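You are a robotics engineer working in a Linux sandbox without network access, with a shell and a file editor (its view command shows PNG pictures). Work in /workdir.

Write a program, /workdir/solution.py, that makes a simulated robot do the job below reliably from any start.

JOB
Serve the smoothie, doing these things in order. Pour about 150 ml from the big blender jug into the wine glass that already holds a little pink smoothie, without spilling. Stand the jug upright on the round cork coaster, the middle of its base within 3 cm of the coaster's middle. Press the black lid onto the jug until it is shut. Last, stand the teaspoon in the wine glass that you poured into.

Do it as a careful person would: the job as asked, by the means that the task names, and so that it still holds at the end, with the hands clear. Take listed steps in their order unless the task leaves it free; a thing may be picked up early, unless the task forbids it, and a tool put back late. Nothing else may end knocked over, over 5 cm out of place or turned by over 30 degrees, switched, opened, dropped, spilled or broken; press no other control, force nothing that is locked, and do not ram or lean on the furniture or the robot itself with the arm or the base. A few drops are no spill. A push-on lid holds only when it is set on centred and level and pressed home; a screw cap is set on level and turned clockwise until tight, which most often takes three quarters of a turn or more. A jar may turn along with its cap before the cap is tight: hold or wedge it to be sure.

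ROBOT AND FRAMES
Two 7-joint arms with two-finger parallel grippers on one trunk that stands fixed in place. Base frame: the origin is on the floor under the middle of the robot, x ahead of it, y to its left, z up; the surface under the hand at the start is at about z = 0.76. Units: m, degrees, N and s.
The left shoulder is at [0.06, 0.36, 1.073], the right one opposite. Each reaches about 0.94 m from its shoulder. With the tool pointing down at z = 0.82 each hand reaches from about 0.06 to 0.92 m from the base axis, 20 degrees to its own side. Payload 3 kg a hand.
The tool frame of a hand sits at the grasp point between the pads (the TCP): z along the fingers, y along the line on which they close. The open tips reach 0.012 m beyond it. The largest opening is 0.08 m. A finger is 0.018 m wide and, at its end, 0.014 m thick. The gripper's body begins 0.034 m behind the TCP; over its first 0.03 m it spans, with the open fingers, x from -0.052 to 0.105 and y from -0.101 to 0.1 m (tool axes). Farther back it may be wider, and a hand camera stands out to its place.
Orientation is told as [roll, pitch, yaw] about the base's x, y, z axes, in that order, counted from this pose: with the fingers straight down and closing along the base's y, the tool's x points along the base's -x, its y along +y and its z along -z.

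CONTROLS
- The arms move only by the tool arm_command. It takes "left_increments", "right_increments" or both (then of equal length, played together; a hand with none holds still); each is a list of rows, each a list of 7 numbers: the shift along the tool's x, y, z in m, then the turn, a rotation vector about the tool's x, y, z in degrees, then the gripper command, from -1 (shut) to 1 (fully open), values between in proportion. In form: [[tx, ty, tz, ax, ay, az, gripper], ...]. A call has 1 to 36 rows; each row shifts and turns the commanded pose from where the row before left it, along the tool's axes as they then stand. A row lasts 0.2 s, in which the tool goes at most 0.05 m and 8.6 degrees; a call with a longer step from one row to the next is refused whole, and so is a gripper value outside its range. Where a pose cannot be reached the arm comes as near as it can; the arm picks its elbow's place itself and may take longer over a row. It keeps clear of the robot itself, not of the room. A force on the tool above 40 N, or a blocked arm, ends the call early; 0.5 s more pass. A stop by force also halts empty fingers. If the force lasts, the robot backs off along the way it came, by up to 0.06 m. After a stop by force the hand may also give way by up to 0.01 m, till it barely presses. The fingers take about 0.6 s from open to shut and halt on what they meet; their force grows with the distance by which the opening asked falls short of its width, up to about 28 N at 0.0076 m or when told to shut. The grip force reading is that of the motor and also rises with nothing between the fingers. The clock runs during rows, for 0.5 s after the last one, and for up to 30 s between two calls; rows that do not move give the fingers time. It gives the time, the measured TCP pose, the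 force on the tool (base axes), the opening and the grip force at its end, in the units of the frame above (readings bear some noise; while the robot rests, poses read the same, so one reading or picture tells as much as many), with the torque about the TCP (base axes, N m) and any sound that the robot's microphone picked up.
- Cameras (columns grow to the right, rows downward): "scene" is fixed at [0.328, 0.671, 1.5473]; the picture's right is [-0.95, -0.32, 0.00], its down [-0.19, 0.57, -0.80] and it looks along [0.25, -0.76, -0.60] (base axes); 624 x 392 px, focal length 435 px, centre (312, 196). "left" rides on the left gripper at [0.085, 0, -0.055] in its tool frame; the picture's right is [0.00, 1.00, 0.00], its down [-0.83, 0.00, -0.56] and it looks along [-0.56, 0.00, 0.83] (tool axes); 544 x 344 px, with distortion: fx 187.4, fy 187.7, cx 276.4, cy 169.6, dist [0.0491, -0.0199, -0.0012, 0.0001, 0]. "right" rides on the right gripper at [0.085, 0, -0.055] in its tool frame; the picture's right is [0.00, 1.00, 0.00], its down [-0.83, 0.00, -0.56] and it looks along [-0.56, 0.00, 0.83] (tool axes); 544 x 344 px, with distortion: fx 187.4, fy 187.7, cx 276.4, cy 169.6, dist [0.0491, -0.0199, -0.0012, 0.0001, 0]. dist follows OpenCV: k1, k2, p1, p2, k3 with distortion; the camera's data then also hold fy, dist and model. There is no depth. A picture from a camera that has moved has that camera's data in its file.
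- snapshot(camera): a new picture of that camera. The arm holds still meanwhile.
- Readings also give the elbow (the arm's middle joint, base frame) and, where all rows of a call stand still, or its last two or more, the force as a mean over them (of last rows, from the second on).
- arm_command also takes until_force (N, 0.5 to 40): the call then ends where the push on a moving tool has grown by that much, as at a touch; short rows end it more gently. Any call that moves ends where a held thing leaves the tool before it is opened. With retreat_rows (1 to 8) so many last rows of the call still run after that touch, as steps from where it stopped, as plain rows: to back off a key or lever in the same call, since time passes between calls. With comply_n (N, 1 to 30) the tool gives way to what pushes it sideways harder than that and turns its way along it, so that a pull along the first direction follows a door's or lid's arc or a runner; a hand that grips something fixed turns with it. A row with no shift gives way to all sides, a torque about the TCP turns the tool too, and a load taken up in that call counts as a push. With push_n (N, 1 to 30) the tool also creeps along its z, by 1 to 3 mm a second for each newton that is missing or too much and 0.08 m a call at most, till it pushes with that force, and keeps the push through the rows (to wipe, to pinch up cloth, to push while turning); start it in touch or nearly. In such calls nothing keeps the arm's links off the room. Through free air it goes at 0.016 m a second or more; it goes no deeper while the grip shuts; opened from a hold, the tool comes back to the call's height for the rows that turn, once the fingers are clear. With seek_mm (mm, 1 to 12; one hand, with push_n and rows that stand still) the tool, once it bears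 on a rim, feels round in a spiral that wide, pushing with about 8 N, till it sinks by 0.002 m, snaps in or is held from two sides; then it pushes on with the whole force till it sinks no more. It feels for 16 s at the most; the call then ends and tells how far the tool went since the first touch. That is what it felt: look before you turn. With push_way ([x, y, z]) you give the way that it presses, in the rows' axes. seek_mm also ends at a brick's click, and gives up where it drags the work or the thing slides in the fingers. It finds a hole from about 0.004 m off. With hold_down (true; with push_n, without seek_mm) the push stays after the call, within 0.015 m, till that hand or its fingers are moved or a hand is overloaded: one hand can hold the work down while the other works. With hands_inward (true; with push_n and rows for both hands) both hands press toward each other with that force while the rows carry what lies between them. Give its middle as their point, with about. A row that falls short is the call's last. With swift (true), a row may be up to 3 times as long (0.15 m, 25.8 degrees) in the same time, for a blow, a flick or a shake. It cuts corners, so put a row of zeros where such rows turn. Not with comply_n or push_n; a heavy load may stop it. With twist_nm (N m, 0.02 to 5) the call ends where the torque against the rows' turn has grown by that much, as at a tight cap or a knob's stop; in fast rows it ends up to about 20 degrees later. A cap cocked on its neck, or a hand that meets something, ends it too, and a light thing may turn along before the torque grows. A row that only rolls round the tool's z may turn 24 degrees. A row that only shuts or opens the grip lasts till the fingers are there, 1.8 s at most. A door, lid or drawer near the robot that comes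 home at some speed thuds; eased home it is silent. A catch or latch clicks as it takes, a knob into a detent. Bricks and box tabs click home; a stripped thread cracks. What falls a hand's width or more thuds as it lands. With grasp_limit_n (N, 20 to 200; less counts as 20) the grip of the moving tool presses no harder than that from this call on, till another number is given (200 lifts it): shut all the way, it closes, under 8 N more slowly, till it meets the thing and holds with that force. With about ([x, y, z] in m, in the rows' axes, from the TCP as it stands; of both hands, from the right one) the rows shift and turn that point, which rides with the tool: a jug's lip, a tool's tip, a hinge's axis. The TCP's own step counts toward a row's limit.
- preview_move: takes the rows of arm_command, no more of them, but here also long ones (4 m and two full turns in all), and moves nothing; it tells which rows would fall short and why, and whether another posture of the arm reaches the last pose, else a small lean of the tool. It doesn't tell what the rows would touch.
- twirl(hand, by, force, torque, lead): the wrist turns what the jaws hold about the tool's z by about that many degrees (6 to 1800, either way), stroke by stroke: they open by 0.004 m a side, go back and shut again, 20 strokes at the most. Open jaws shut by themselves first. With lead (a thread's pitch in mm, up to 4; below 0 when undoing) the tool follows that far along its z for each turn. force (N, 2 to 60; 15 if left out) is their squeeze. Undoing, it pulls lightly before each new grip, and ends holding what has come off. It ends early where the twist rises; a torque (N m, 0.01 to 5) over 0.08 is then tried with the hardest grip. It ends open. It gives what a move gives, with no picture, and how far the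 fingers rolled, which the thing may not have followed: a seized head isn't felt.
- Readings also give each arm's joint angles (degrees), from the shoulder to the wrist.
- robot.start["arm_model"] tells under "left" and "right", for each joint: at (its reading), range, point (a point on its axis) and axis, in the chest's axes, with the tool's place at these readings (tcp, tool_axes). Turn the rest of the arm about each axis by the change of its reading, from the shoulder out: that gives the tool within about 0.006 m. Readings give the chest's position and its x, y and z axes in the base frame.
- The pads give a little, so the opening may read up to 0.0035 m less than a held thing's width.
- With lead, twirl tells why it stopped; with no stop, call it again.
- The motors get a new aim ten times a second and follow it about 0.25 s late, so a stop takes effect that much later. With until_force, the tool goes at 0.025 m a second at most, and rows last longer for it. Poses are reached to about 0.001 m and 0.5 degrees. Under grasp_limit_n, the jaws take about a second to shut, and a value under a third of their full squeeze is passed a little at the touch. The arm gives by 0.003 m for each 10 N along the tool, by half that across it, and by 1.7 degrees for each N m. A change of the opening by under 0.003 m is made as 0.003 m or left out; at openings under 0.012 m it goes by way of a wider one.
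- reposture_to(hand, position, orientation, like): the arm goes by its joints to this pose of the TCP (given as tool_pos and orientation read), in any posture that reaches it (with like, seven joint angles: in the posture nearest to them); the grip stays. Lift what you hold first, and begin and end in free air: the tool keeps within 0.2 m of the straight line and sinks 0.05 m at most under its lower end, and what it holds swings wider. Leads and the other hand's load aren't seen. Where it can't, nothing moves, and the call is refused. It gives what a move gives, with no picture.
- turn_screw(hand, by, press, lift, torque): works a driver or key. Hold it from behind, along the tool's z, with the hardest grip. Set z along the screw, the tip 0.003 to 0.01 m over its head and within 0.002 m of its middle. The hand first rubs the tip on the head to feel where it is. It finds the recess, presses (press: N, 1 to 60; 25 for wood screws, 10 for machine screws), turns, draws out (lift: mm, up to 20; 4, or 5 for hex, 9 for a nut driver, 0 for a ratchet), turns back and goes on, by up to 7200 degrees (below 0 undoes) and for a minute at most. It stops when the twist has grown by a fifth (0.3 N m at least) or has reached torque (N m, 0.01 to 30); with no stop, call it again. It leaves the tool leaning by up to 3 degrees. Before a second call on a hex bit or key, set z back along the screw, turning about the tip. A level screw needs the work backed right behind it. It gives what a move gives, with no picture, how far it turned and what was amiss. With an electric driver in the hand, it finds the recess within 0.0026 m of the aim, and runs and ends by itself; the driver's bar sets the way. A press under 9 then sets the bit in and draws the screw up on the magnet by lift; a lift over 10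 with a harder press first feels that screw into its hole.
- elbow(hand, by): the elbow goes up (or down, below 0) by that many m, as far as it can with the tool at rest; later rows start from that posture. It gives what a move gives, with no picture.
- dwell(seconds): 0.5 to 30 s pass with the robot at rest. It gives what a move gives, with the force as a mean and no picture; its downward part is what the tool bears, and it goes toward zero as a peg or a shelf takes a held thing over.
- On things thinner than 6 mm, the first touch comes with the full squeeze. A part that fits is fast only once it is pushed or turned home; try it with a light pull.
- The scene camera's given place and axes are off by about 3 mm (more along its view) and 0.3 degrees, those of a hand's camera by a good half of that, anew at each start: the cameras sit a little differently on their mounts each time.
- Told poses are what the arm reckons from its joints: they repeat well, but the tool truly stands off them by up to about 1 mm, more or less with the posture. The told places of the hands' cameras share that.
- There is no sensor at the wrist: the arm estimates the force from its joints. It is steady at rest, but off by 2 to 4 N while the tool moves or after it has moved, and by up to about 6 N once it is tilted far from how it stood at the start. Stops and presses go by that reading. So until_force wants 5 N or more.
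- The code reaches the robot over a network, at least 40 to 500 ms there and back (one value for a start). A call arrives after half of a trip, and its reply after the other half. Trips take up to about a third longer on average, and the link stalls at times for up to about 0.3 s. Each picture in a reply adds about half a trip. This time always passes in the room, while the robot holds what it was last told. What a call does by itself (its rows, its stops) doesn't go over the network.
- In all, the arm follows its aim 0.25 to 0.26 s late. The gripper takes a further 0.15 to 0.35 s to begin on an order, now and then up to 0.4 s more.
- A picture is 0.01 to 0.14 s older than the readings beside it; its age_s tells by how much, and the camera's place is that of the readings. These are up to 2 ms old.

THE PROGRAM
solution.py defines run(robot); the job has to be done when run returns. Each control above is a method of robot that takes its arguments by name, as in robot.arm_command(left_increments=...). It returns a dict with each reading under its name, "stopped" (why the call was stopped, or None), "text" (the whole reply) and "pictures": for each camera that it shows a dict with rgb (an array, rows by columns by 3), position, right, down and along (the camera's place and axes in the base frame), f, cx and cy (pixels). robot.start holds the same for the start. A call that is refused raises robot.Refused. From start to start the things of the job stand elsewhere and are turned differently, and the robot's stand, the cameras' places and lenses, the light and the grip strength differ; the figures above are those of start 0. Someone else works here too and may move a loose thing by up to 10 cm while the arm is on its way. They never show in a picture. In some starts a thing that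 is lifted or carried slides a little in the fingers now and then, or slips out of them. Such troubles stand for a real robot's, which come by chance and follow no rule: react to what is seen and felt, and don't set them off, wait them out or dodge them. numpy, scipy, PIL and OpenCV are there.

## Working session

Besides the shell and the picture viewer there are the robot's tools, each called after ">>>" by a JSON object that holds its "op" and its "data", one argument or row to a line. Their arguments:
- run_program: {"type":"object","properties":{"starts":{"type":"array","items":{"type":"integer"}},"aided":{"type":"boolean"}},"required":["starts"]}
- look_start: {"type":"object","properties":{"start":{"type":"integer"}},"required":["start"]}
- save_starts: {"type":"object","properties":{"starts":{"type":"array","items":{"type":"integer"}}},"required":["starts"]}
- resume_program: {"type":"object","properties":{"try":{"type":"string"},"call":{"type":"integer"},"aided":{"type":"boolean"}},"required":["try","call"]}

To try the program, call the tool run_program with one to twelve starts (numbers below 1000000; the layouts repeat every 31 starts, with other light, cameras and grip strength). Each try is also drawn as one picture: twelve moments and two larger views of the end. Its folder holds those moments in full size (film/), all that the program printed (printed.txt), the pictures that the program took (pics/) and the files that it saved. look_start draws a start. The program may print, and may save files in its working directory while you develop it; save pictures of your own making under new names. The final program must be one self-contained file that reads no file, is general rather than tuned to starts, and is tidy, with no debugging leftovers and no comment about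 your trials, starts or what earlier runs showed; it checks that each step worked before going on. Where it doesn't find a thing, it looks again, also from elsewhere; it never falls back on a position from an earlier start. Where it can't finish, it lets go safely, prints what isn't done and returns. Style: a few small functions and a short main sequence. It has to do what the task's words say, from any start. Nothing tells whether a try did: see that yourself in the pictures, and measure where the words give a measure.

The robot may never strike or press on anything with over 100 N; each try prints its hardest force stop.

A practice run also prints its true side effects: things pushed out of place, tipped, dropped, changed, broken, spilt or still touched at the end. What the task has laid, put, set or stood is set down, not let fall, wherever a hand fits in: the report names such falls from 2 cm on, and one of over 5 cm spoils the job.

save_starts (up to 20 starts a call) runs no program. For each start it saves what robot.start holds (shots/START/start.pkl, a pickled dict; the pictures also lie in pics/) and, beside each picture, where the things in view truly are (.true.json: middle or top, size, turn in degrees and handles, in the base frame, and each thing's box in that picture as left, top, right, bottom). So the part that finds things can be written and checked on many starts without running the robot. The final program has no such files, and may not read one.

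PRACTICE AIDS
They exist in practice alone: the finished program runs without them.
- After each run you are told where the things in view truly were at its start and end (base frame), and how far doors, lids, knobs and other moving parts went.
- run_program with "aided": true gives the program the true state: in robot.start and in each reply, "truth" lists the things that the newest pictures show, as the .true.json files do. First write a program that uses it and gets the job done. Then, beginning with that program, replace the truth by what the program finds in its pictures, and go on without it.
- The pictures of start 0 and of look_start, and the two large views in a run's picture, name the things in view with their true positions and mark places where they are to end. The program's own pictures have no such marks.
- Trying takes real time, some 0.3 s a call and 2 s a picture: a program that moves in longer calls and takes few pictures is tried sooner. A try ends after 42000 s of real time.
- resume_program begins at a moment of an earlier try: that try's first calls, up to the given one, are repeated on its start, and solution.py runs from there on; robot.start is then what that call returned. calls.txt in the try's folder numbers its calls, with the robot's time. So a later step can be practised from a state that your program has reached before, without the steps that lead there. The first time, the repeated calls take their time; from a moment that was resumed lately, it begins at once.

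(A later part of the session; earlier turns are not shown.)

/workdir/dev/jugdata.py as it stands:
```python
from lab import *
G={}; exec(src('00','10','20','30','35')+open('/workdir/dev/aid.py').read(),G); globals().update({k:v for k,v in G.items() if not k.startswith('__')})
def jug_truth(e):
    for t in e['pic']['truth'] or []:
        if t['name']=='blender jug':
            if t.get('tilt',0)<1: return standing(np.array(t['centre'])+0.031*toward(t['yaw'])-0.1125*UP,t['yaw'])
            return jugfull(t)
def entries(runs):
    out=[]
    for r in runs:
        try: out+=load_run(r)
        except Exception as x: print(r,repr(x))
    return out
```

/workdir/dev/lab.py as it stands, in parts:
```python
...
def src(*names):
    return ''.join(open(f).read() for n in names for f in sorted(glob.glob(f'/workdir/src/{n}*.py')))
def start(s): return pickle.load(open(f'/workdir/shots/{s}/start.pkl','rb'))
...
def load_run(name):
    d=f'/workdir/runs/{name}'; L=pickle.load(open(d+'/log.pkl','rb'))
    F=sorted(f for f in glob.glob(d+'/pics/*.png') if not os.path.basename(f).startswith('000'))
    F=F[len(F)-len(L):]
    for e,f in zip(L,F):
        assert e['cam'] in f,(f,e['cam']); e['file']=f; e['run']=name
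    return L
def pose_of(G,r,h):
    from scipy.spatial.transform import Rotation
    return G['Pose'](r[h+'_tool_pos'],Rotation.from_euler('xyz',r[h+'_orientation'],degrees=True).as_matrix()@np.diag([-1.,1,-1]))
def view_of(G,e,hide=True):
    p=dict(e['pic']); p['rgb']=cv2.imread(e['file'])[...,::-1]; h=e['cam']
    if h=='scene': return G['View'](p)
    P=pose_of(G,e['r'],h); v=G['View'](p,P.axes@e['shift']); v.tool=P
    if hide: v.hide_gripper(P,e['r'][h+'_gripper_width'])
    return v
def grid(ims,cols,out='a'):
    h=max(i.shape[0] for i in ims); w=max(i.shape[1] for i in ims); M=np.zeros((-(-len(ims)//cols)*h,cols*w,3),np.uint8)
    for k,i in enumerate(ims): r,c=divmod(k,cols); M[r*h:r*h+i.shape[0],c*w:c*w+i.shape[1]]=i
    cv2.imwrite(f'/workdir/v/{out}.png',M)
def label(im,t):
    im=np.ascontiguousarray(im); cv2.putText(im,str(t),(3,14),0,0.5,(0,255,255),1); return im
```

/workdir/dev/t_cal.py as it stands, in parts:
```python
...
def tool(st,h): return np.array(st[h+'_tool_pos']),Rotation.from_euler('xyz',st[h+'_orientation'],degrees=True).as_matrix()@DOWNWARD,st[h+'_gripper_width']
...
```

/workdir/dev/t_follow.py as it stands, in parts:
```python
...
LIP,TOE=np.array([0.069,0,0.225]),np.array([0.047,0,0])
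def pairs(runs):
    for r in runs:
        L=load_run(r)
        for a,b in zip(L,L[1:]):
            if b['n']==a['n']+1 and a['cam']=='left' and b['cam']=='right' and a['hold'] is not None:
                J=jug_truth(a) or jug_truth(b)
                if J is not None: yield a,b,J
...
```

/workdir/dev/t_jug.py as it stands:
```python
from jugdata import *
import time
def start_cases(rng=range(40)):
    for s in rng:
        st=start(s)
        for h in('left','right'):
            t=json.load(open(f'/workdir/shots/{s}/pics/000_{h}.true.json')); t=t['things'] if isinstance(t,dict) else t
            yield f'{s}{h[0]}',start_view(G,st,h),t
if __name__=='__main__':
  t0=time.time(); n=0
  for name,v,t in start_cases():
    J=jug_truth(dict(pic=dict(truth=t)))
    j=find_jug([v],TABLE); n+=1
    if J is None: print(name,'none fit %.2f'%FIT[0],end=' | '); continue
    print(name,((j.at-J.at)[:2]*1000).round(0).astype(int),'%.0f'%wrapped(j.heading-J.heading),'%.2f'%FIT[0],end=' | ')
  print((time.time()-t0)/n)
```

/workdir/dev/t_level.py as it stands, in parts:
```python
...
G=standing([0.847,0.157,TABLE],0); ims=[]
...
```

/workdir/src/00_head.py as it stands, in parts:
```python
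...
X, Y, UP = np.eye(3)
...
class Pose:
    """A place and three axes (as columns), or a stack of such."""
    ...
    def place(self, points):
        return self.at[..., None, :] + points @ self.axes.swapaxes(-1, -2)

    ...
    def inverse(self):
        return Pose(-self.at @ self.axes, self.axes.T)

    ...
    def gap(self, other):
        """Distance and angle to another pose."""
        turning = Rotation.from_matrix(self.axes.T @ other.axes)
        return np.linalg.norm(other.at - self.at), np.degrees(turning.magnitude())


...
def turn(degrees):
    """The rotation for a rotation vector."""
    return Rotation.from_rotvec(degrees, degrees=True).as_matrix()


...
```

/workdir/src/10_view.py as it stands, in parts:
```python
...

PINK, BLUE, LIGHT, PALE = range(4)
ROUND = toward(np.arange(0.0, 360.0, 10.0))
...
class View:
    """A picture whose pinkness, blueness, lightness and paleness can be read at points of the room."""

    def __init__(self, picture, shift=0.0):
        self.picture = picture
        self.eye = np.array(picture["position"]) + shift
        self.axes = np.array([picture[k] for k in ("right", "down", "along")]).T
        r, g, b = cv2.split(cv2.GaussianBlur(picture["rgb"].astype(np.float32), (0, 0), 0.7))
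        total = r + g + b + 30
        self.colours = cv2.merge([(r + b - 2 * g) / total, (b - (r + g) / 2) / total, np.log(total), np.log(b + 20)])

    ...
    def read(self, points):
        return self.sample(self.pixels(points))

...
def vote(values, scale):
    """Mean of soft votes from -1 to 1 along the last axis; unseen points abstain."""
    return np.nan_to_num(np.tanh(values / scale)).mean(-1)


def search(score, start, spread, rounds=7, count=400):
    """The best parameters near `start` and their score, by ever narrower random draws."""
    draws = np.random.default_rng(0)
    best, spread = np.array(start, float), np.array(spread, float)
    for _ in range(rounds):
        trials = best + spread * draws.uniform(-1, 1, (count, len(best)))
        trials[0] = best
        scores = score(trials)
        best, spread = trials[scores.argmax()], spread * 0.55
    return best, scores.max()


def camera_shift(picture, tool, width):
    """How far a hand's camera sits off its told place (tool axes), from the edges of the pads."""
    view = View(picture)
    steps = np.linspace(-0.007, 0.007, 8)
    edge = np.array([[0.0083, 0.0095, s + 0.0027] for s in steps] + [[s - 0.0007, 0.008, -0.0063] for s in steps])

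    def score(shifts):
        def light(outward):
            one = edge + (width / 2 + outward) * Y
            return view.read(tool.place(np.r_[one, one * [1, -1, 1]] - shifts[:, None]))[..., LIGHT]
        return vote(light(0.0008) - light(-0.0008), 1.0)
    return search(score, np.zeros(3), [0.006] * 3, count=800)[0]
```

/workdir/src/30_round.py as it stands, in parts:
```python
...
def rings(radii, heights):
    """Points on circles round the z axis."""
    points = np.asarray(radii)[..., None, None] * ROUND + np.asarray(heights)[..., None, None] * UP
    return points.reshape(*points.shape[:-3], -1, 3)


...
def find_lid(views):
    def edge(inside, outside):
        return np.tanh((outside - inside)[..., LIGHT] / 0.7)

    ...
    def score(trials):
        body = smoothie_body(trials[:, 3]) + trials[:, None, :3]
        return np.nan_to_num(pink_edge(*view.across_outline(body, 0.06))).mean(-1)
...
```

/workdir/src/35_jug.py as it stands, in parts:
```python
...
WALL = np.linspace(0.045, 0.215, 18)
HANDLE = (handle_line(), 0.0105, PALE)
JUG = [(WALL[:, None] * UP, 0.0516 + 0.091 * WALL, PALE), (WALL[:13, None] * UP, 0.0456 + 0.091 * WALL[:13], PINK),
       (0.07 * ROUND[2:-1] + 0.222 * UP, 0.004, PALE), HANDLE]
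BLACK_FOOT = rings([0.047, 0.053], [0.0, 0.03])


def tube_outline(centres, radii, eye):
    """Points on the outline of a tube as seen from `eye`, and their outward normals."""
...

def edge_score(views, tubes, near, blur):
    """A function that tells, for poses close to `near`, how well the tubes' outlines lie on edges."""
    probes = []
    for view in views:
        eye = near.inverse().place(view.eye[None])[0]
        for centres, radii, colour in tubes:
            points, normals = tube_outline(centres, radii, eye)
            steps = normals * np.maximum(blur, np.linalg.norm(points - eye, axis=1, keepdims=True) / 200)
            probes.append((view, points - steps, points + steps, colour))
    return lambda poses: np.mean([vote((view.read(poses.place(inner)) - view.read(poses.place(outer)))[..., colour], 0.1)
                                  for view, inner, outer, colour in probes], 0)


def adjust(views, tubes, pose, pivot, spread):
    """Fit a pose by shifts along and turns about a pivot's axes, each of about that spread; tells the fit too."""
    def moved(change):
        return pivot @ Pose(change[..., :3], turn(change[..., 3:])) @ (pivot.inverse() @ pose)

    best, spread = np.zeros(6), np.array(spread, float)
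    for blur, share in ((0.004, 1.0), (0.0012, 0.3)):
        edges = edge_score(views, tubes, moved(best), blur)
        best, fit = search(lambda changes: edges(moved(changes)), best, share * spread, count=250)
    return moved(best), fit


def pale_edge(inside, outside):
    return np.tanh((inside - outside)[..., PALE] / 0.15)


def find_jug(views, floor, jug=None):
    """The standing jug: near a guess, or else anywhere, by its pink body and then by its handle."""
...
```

View /workdir/v/a.png

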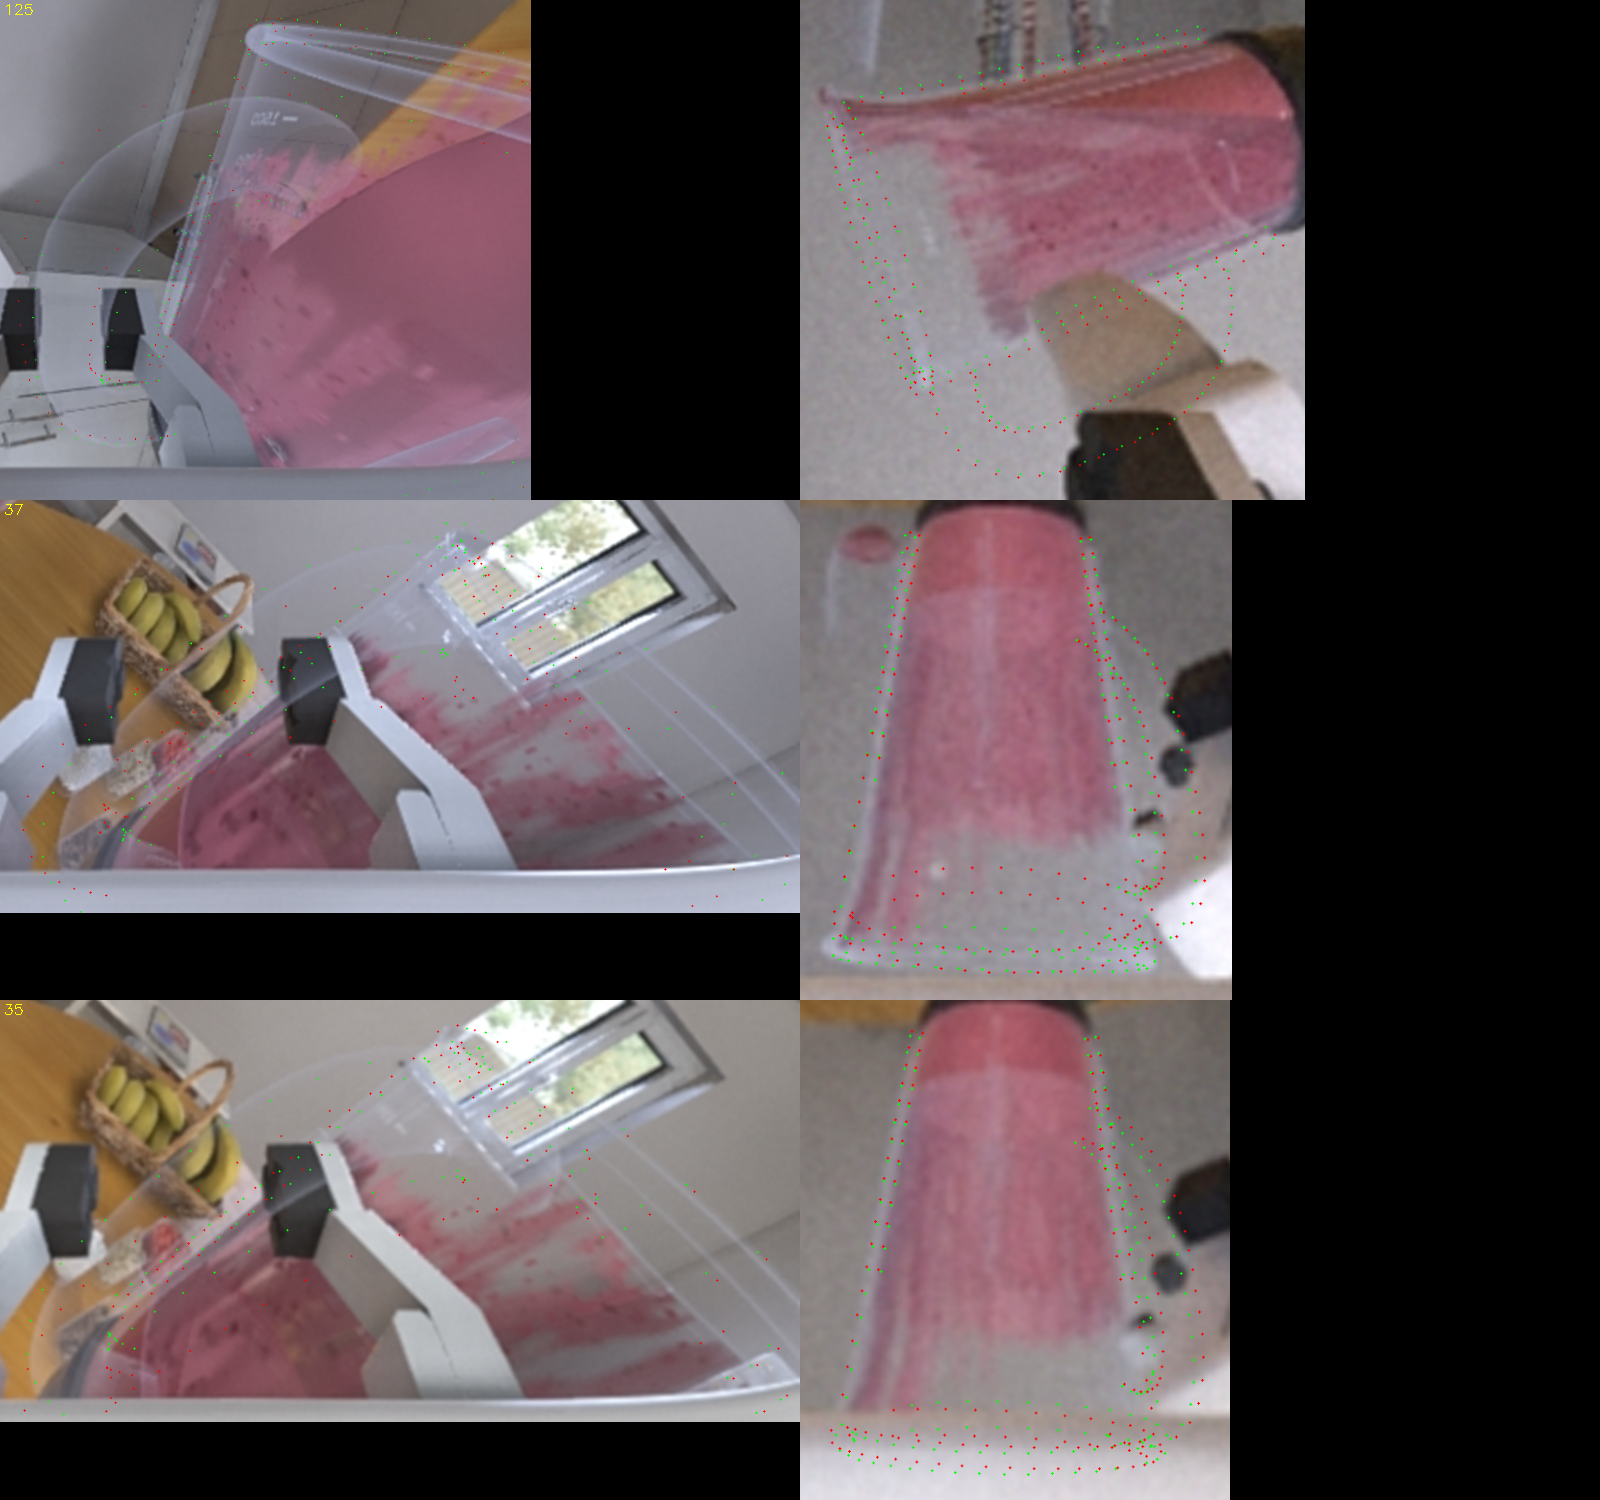

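```bash
cd /workdir/dev && cat > j5.py <<'E'
from t_follow import *
from multiprocessing import Pool
cv2.setNumThreads(1)
C=[]
for k,(a,b,J) in enumerate(pairs(['027_start8','027_start21','028_start8','025_start8','026_start8','026_start21','023_start3'])):
    if ('pour_up' in a['where'] and k%4) or ('tip_to' in a['where'] and k%2): continue
    C.append((a,[view_of(G,a),view_of(G,b)],J))
def cem(score,start,spread,rounds,count,o):
    draws=np.random.default_rng(o.get('seed',0)); best=np.array(start,float); steps=spread*draws.uniform(-1,1,(count,len(best)))
    for _ in range(rounds):
        top=steps[np.argsort(score(best+steps))[-count//o['el']:]]
        best=best+top.mean(0); steps=draws.normal(size=(count,len(top)))@(top-o['c']*top.mean(0))/np.sqrt(len(top))
    return best,score(best[None])[0]
def parts(o):
    n=o['n']; W=np.linspace(0.045,0.215,n); Wp=np.linspace(0.045,0.17,n)
    P=[(W[:,None]*UP,0.0516+0.091*W,PALE,o['sp']),(Wp[:,None]*UP,o['rp']+0.091*Wp,PINK,o['sk']),(0.07*ROUND[2:-1]+0.222*UP,0.004,PALE,o['sp']),(HANDLE[0],0.0105,PALE,o['sp'])]
    if o['foot']: P.append((o['foot'][0]*ROUND[::2]+o['foot'][1]*UP,o['foot'][2],LIGHT,-o['sl']))
    return P
def es(views,tubes,near,blur,o):
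    probes=[]
    for view in views:
        eye=near.inverse().place(view.eye[None])[0]
        for c,r,col,sc in tubes:
            p,n=tube_outline(c,r,eye); st=n*np.maximum(blur,np.linalg.norm(p-eye,axis=1,keepdims=True)/o['px'])
            probes.append((view,p-st,p+st,col,sc))
    return lambda poses: np.mean([vote((v.read(poses.place(i))-v.read(poses.place(u)))[...,col],sc) for v,i,u,col,sc in probes],0)
def follow(V,hold,o):
    pivot=V[0].tool; pose=pivot@hold; T=parts(o)
    moved=lambda c: pivot@Pose(c[...,:3],turn(c[...,3:]))@hold
    best=np.zeros(6); spread=np.array(o['spread'])
    for blur,share in o['passes']:
        E=es(V,T,moved(best),blur,o)
        def f(c):
            P=moved(c); s=E(P)-o['prior']*((c/spread)**2).sum(-1)
            if o['grip']:
                t=((pivot.at-P.at)[:,None]@P.axes)[:,0]; s=s-o['grip']*(((t[:,0]+0.119)/0.002)**2+((t[:,1]-0.002)/0.004)**2)
            return s
        best,fit=cem(f,best,share*spread,o['rounds'],o['count'],o) if o['cem'] else search(f,best,share*spread,count=250)
    return moved(best),fit
BASE=dict(n=18,sp=0.1,sk=0.1,sl=0.5,rp=0.0456,foot=None,px=200,spread=[0.01,0.003,0.006,10,10,10],passes=((0.004,1),(0.0012,0.3)),prior=0,grip=0,cem=0,rounds=8,count=250,el=8,c=0.5)
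def one(arg):
    i,o=arg; a,V,J=C[i]; j,fit=follow(V,Pose(*a['hold']),o); d=j.place(np.array([LIP,TOE]))-J.place(np.array([LIP,TOE]))
    return np.r_[np.linalg.norm(d,axis=1)*1000,j.gap(J)[1],fit,J.tilt]
def trial(pool,**kw):
    t0=time.time(); R=np.array(pool.map(one,[(i,{**BASE,**kw}) for i in range(len(C))])); s=''
    for m in (R[:,4]<30,R[:,4]>=30):
        r=R[m]; s+=' | %d lip %.1f/%.0f toe %.1f/%.0f ang %.1f/%.0f fit %.2f'%(len(r),*[f(r[:,k]) for k in range(3) for f in(lambda x:np.sqrt((x**2).mean()),np.max)],r[:,3].min())
    print(s,'%.2fs'%((time.time()-t0)/len(C)*2),kw,flush=True); return R
if __name__=='__main__':
    for a,V,J in C:
        if J.tilt<30 and a['run'].startswith('027'): g=(J.inverse()@V[0].tool); print((g.at*1000).round(1),a['r']['left_gripper_width'],end='; ')
    print()
    with Pool(2) as p: exec(sys.argv[1])
E
OMP_NUM_THREADS=1 OPENBLAS_NUM_THREADS=1 python3 j5.py "
trial(p); trial(p,cem=1); BASE['cem']=1; trial(p,sp=0.04); trial(p,sp=0.02); BASE['sp']=0.04; trial(p,foot=(0.04,0.012,0.012)); trial(p,grip=0.003); trial(p,prior=0.01); trial(p,passes=((0.003,1),(0.001,0.5))); trial(p,rounds=14)"
```

```text
[-118.5    2.6  149.9] 0.0378; [-118.7    2.5  150.4] 0.0388; [-119.     3.6  150.6] 0.039; [-118.7    3.2  150.1] 0.039; [-118.     2.3  147. ] 0.0355; [-117.8    1.3  147. ] 0.0359; [-117.9    1.3  147.6] 0.0365; [-119.     1.4  147.5] 0.0367; [-118.3    2.9  150.6] 0.0384; [-118.3    3.9  150.3] 0.0386; [-118.     3.7  150.8] 0.0388; [-118.9    4.   150.3] 0.0388; [-119.1    2.9  153.1] 0.0348; [-119.     2.4  152.8] 0.0348; [-119.3    3.7  152.6] 0.0348; [-118.8    2.5  152.5] 0.0348; 
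 | 16 lip 6.9/15 toe 9.3/27 ang 3.4/8 fit 0.18 | 22 lip 7.3/14 toe 5.7/12 ang 2.8/6 fit 0.16 0.21s {}
 | 16 lip 4.7/10 toe 6.3/11 ang 2.3/5 fit 0.19 | 22 lip 5.9/14 toe 4.1/9 ang 2.3/5 fit 0.18 0.33s {'cem': 1}
 | 16 lip 4.9/10 toe 6.4/10 ang 2.2/4 fit 0.25 | 22 lip 5.9/14 toe 4.1/8 ang 2.4/6 fit 0.20 0.32s {'sp': 0.04}
 | 16 lip 5.2/10 toe 6.1/10 ang 2.3/4 fit 0.27 | 22 lip 6.1/14 toe 4.2/8 ang 2.5/6 fit 0.21 0.30s {'sp': 0.02}
 | 16 lip 4.9/10 toe 6.1/11 ang 2.1/4 fit 0.23 | 22 lip 5.3/13 toe 4.4/14 ang 2.4/6 fit 0.17 0.36s {'foot': (0.04, 0.012, 0.012)}
 | 16 lip 5.3/11 toe 5.8/11 ang 2.2/4 fit 0.24 | 22 lip 5.3/12 toe 3.8/6 ang 2.0/4 fit 0.20 0.28s {'grip': 0.003}
 | 16 lip 5.3/10 toe 6.3/11 ang 2.3/4 fit 0.25 | 22 lip 5.0/9 toe 3.9/7 ang 1.8/3 fit 0.19 0.30s {'prior': 0.01}
 | 16 lip 4.8/9 toe 6.3/11 ang 2.3/4 fit 0.24 | 22 lip 4.8/11 toe 4.0/7 ang 1.7/3 fit 0.19 0.26s {'passes': ((0.003, 1), (0.001, 0.5))}
 | 16 lip 4.8/9 toe 6.2/11 ang 2.2/4 fit 0.25 | 22 lip 5.8/14 toe 4.3/8 ang 2.5/6 fit 0.20 0.55s {'rounds': 14}
```

```bash
cd /workdir/dev && python3 - <<'E'
s=open('j5.py').read()
s=s.replace("j,fit=follow(V,Pose(*a['hold']),o);","h=Pose(*a['hold'])\n    if o.get('pert'):\n        g=np.random.default_rng(i); h=Pose(g.normal(size=3)*[0.005,0.0007,0.003]*o['pert'],turn(g.normal(size=3)*[2,5,3]*o['pert']))@(V[0].tool.inverse()@J)\n    j,fit=follow(V,h,o);")
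s=s.replace("    for a,V,J in C:\n        if J.tilt<30","    for a,V,J in []:\n        if J.tilt<30")
open('j5.py','w').write(s)
E
OMP_NUM_THREADS=1 OPENBLAS_NUM_THREADS=1 python3 j5.py "
BASE.update(cem=1,sp=0.05,pert=1,passes=((0.003,1),(0.001,0.5)))
trial(p); F=(0.04,0.012,0.012); trial(p,foot=F); trial(p,foot=F,grip=0.003); trial(p,foot=(0.038,0.014,0.014)); trial(p,foot=(0.036,0.016,0.016)); trial(p,foot=(0.042,0.009,0.009)); trial(p,foot=F,sl=0.2); trial(p,foot=F,passes=((0.006,1),(0.0025,0.5),(0.001,0.25)));  trial(p,foot=F,rp=0.0446); trial(p,foot=F,rp=0.0466); trial(p,foot=F,sk=0.04); trial(p,foot=F,count=500)"
```

```text
 | 16 lip 5.2/10 toe 6.5/11 ang 2.3/4 fit 0.23 | 22 lip 9.2/37 toe 13.5/61 ang 4.0/17 fit 0.14 0.33s {}
 | 16 lip 5.0/10 toe 6.4/11 ang 2.3/5 fit 0.22 | 22 lip 4.4/9 toe 5.2/18 ang 2.0/5 fit 0.17 0.37s {'foot': (0.04, 0.012, 0.012)}
 | 16 lip 5.2/10 toe 6.1/11 ang 2.3/5 fit 0.22 | 22 lip 3.8/7 toe 3.5/6 ang 1.6/2 fit 0.16 0.37s {'foot': (0.04, 0.012, 0.012), 'grip': 0.003}
 | 16 lip 4.6/10 toe 5.9/11 ang 2.2/4 fit 0.22 | 22 lip 5.2/10 toe 4.4/8 ang 1.9/3 fit 0.17 0.33s {'foot': (0.038, 0.014, 0.014)}
 | 16 lip 4.5/9 toe 5.9/11 ang 2.2/4 fit 0.23 | 22 lip 4.7/11 toe 4.2/9 ang 1.8/3 fit 0.17 0.30s {'foot': (0.036, 0.016, 0.016)}
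 | 16 lip 5.3/10 toe 6.6/11 ang 2.3/4 fit 0.21 | 22 lip 5.0/10 toe 5.6/20 ang 2.1/5 fit 0.16 0.36s {'foot': (0.042, 0.009, 0.009)}
 | 16 lip 4.8/10 toe 6.7/12 ang 2.3/5 fit 0.23 | 22 lip 3.8/7 toe 3.9/10 ang 1.8/3 fit 0.18 0.33s {'foot': (0.04, 0.012, 0.012), 'sl': 0.2}
 | 16 lip 5.0/10 toe 5.9/11 ang 2.2/5 fit 0.22 | 22 lip 4.2/8 toe 4.0/8 ang 2.0/4 fit 0.17 0.58s {'foot': (0.04, 0.012, 0.012), 'passes': ((0.006, 1), (0.0025, 0.5), (0.001, 0.25))}
 | 16 lip 5.0/9 toe 6.6/11 ang 2.4/5 fit 0.21 | 22 lip 3.3/7 toe 3.9/8 ang 1.6/3 fit 0.17 0.37s {'foot': (0.04, 0.012, 0.012), 'rp': 0.0446}
 | 16 lip 5.2/10 toe 6.7/11 ang 2.4/4 fit 0.21 | 22 lip 4.9/10 toe 3.7/6 ang 1.8/3 fit 0.17 0.31s {'foot': (0.04, 0.012, 0.012), 'rp': 0.0466}
 | 16 lip 5.0/10 toe 5.9/11 ang 2.2/4 fit 0.26 | 22 lip 4.3/10 toe 3.4/6 ang 1.7/3 fit 0.20 0.35s {'foot': (0.04, 0.012, 0.012), 'sk': 0.04}
 | 16 lip 4.8/9 toe 6.1/11 ang 2.2/4 fit 0.22 | 22 lip 4.3/8 toe 3.8/8 ang 1.7/2 fit 0.17 0.68s {'foot': (0.04, 0.012, 0.012), 'count': 500}
```

```bash
cd /workdir/dev && cat t_round.py t_cal.py t_level.py | cut -c1-220; cp -r ../src /tmp/src_before; python3 t_cal.py 2>&1 | tail -5 | cut -c1-300; python3 t_level.py 2>&1 | tail -5 | cut -c1-300
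```

```text
from lab import *
import time
exec(src('00','10','30'))
for s in range(40):
    st=start(s); L=layout(s); out=[]
    for h in('left','right'):
        v=start_view(globals(),st,h); t=time.time()
        for f,n in((find_glass,'wine glass'),(find_coaster,'coaster'),(find_lid,'blender lid')):
            r=f([v]); T=np.array(L[n]['centre']) if n!='blender lid' else np.array([0.528,0.3,0])
            out.append('%s %.2f %s'%(n[:4],FIT[0],'   None  ' if r is None else '%4.0f %4.0f'%tuple((r.at-T)[:2]*1000)))
    print(s,' | '.join(out),'%.1f'%(time.time()-t))
from lab import *
exec(src('00','10'))
def tool(st,h): return np.array(st[h+'_tool_pos']),Rotation.from_euler('xyz',st[h+'_orientation'],degrees=True).as_matrix()@DOWNWARD,st[h+'_gripper_width']
out=[];ims=[]
for s in range(40):
    st=start(s)
    for h in('left','right'):
        p,R,w=tool(st,h); pic=st['pictures'][h]; d=camera_shift(pic,p,R,w); out.append(d)
        if s<3 or s==25:
            print(s,h,d,R.T@(pic['position']-p),pic['f'],pic['cx'],pic['cy'])
            v=View(pic,R@d); steps = np.linspace(-0.007, 0.007, 8)
            e=np.array([[0.009, PAD_A, s + PAD_Z] for s in steps] + [[s, PAD_C, PAD_ZC] for s in steps]) + w / 2 * Y
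            im=canvas(v,3); dots(im,v,p+np.r_[e,e*[1,-1,1]]@R.T,k=3); v.hide_gripper(p,R,w)
            m=cv2.resize(np.isnan(v.colours[...,0]).astype(np.uint8),None,fx=3,fy=3,interpolation=0); cv2.drawContours(im,cv2.findContours(m,1,1)[0],-1,(0,0,255),1)
            ims.append(im[600:,100:-100])
out=np.array(out); print(out.mean(0),out.std(0),np.abs(out-out.mean(0)).max(0))
cv2.imwrite('v/a.png',tile(ims[:3],1))
from lab import *
from cam import loadpng
exec(src('00','10','30'))
st=start(25); v0=start_view(globals(),st,'right'); sh=np.array(v0.eye-st['pictures']['right']['position'])*[-1,1,-1]; print(sh)
G=standing([0.847,0.157,TABLE],0); ims=[]
for f in sorted(glob.glob('/workdir/runs/011*/pics/*right.png'))[::2]+sorted(glob.glob('/workdir/runs/012*/pics/*right.png'))[2::3]:
    p=loadpng(f); R=np.c_[p['right'],p['down'],p['along']]@np.array([[0,1,0],[-0.8275,0,-0.5614],[-0.5614,0,0.8275]])
    v=View(p,R@sh); g,l,fit=measure_glass(v,G,0.135); print(f[-13:],g.at-G.at,'%.4f %.0f %.2f'%(l,millilitres(l),fit))
    im=canvas(v,4); dots(im,v,g.at+rings([np.interp(l,BOWL_HEIGHTS,BOWL_RADII)],[l])[::2],k=4); dots(im,v,g.at+rings([0.033],[0.2])[::2],k=4); dots(im,v,g.at+[0,0,0.094],k=4); ims.append(im[240:720,800:1160])
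cv2.imwrite('/workdir/v/a.png',tile(ims[::2],4))
          ~~~~^^^^^^
  File "/workdir/dev/t_cal.py", line 3, in tool
    def tool(st,h): return np.array(st[h+'_tool_pos']),Rotation.from_euler('xyz',st[h+'_orientation'],degrees=True).as_matrix()@DOWNWARD,st[h+'_gripper_width']
                                                                                                                                ^^^^^^^^
NameError: name 'DOWNWARD' is not defined
122_right.png [-0.0004 -0.0009  0.    ] 0.1563 204 0.47
132_right.png [-0.0003 -0.0012  0.    ] 0.1567 205 0.47
142_right.png [-0.0001 -0.0017  0.    ] 0.1569 206 0.47
152_right.png [-0.0001 -0.0015  0.    ] 0.1567 205 0.47
161_right.png [ 0.0001 -0.0012  0.    ] 0.1566 205 0.48
```

```bash
cd /workdir && python3 - <<'E'
s=open('src/10_view.py').read()
a=s.index('def search('); b=s.index('def camera_shift')
s=s[:a]+'''def search(score, start, spread, rounds=8, count=250):
    """The best parameters near `start` and their score: each round of draws is shaped like the best of the last."""
    draws = np.random.default_rng(0)
    best = np.array(start, float)
    steps = spread * draws.uniform(-1, 1, (count, len(best)))
    for _ in range(rounds):
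        top = steps[np.argsort(score(best + steps))[-count // 8:]]
        best += top.mean(0)
        steps = draws.normal(size=(count, len(top))) @ (top - top.mean(0) / 2) / np.sqrt(len(top))
    return best, score(best[None])[0]


'''+s[b:]
s=s.replace("PINK, BLUE, LIGHT, PALE","PINK, BLUE, DARK, PALE").replace("lightness and","darkness and").replace("np.log(total), np.log(b + 20)","-np.log(total) / 5, np.log(b + 20)")
s=s.replace('''        def light(outward):''','''        def dark(outward):''').replace("[..., LIGHT]","[..., DARK]").replace("vote(light(0.0008) - light(-0.0008), 1.0)","vote(dark(-0.0008) - dark(0.0008), 0.2)")
open('src/10_view.py','w').write(s)
s=open('src/30_round.py').read()
s=s.replace("np.tanh((outside - inside)[..., LIGHT] / 0.7)","np.tanh((inside - outside)[..., DARK] / 0.14)")
open('src/30_round.py','w').write(s)
s=open('src/35_jug.py').read()
s=s.replace('''JUG = [(WALL[:, None] * UP, 0.0516 + 0.091 * WALL, PALE), (WALL[:13, None] * UP, 0.0456 + 0.091 * WALL[:13], PINK),
       (0.07 * ROUND[2:-1] + 0.222 * UP, 0.004, PALE), HANDLE]
BLACK_FOOT = rings([0.047, 0.053], [0.0, 0.03])
''','''JUG = [(WALL[:, None] * UP, 0.0516 + 0.091 * WALL, PALE),
       (WALL[:13, None] * UP, 0.045 + 0.091 * WALL[:13], PINK),
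       (0.07 * ROUND[2:-1] + 0.222 * UP, 0.004, PALE),
       (0.036 * ROUND[::2] + 0.016 * UP, 0.016, DARK), HANDLE]
''')
a=s.index('def edge_score'); b=s.index('def pale_edge')
s=s[:a]+'''def edge_score(views, tubes, near, blur):
    """A function that tells, for poses close to `near`, how well the tubes' outlines lie on edges."""
    probes = []
    for view in views:
        eye = near.inverse().place(view.eye[None])[0]
        for centres, radii, colour in tubes:
            points, normals = tube_outline(centres, radii, eye)
            steps = normals * np.maximum(blur, np.linalg.norm(points - eye, axis=1, keepdims=True) / 200)
            probes.append((view, points - steps, points + steps, colour))

    def score(poses):
        return np.mean([vote((view.read(poses.place(inner)) - view.read(poses.place(outer)))[..., colour], 0.05)
                        for view, inner, outer, colour in probes], 0)
    return score


def adjust(views, tubes, pose, pivot, spread):
    """Fit a pose by shifts along and turns about a pivot's axes, each of about that spread; tells the fit too."""
    def moved(shares):
        change = shares * spread
        return pivot @ Pose(change[..., :3], turn(change[..., 3:])) @ (pivot.inverse() @ pose)

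    best = np.zeros(6)
    for blur, reach in ((0.005, 1.0), (0.0025, 0.5), (0.001, 0.25)):
        edges = edge_score(views, tubes, moved(best), blur)
        best, fit = search(lambda shares: edges(moved(shares)) - 0.003 * (shares ** 2).sum(-1), best, reach, 7, 200)
    return moved(best), fit


'''+s[b:]
s=s.replace("JUG[:3]","JUG[:-1]")
open('src/35_jug.py','w').write(s)
E
cd dev; cat > t_cal2.py <<'E'
from lab import *
import glob as g
A={}; exec(''.join(open(f).read() for f in sorted(g.glob('/tmp/src_before/[01]*.py'))),A)
B={}; exec(src('00','10'),B)
D=[]
for s in range(40):
    st=start(s)
    for h in('left','right'):
        D.append([G['camera_shift'](st['pictures'][h],pose_of(G,st,h),st[h+'_gripper_width']) for G in(A,B)])
D=np.array(D)*1000; print(D.mean(0),D.std(0),np.abs(D[:,0]-D[:,1]).max(0),(D[:,0]-D[:,1]).std(0))
E
python3 t_cal2.py; python3 t_level.py | tail -3; python3 t_follow.py q; python3 t_jug.py | tr '|' '\n' | awk '{f=$NF; if (f<0.6) print}'
```

```text
[[ 0.007   0.0392 -0.0482]
 [-0.0854  0.0982  0.0143]] [[1.5406 1.4369 1.6091]
 [1.4561 1.2956 1.5784]] [7.3876 4.8675 4.7106] [0.8212 0.5412 0.5232]
142_right.png [-0.0001 -0.0014  0.    ] 0.1567 206 0.47
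152_right.png [-0.0001 -0.0014  0.    ] 0.1566 205 0.47
161_right.png [ 0.0001 -0.0011  0.    ] 0.1566 205 0.48
pick_up_upright/up       8 lip rms 4.0 max 7.3 toe rms 5.1 max 7.4 ang rms 1.8 max 2.8 fit 0.29..0.46
set_down/up              8 lip rms 5.0 max 8.2 toe rms 7.3 max 10.3 ang rms 2.8 max 4.7 fit 0.27..0.41
pour/tipped              4 lip rms 4.4 max 6.3 toe rms 4.0 max 6.1 ang rms 1.9 max 2.2 fit 0.21..0.28
pour_up_to/tipped        14 lip rms 5.0 max 9.7 toe rms 4.3 max 7.1 ang rms 1.7 max 2.9 fit 0.25..0.31
set_down/tipped          4 lip rms 2.2 max 2.5 toe rms 3.5 max 4.2 ang rms 1.3 max 1.5 fit 0.20..0.33
0.32674710374129445
 6r [ 0 -1] 0 0.35 
 15l [0 1] 0 0.59 
 15r [461 -45] 114 0.31 
 31l [0 1] -0 0.59 
```

```bash
cd /workdir/dev && python3 - <<'E'
from jugdata import *
L=load_run('029_start8'); print([(e['n'],e['cam'][0],e['where'][-22:]) for e in L])
ims=[label(cv2.imread(e['file']),'%d %s'%(e['n'],e['where'][-30:])) for e in L if e['n'] in (6,9,14,17,18,73,74,80,83,90,93,104)]
grid(ims,3)
E
```

```text
[(1, 'r', ''), (6, 'l', 'ke_lid>close_in>locate'), (9, 'l', 'ke_lid>close_in>locate'), (14, 'l', ''), (16, 'r', ''), (17, 'l', ''), (19, 'r', ''), (20, 'l', ''), (57, 'r', ''), (63, 'r', ''), (69, 'r', ''), (73, 'l', ''), (74, 'r', ''), (77, 'l', 'stand_spoon>locate'), (80, 'r', '_spoon>close_in>locate'), (83, 'r', '_spoon>close_in>locate'), (90, 'r', 'stand_spoon'), (93, 'l', 'stand_spoon'), (99, 'l', 'stand_spoon'), (100, 'r', 'stand_spoon'), (104, 'r', 'stand_spoon'), (108, 'l', 'stand_spoon'), (109, 'r', 'stand_spoon'), (114, 'l', 'stand_spoon'), (115, 'r', 'stand_spoon')]
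```

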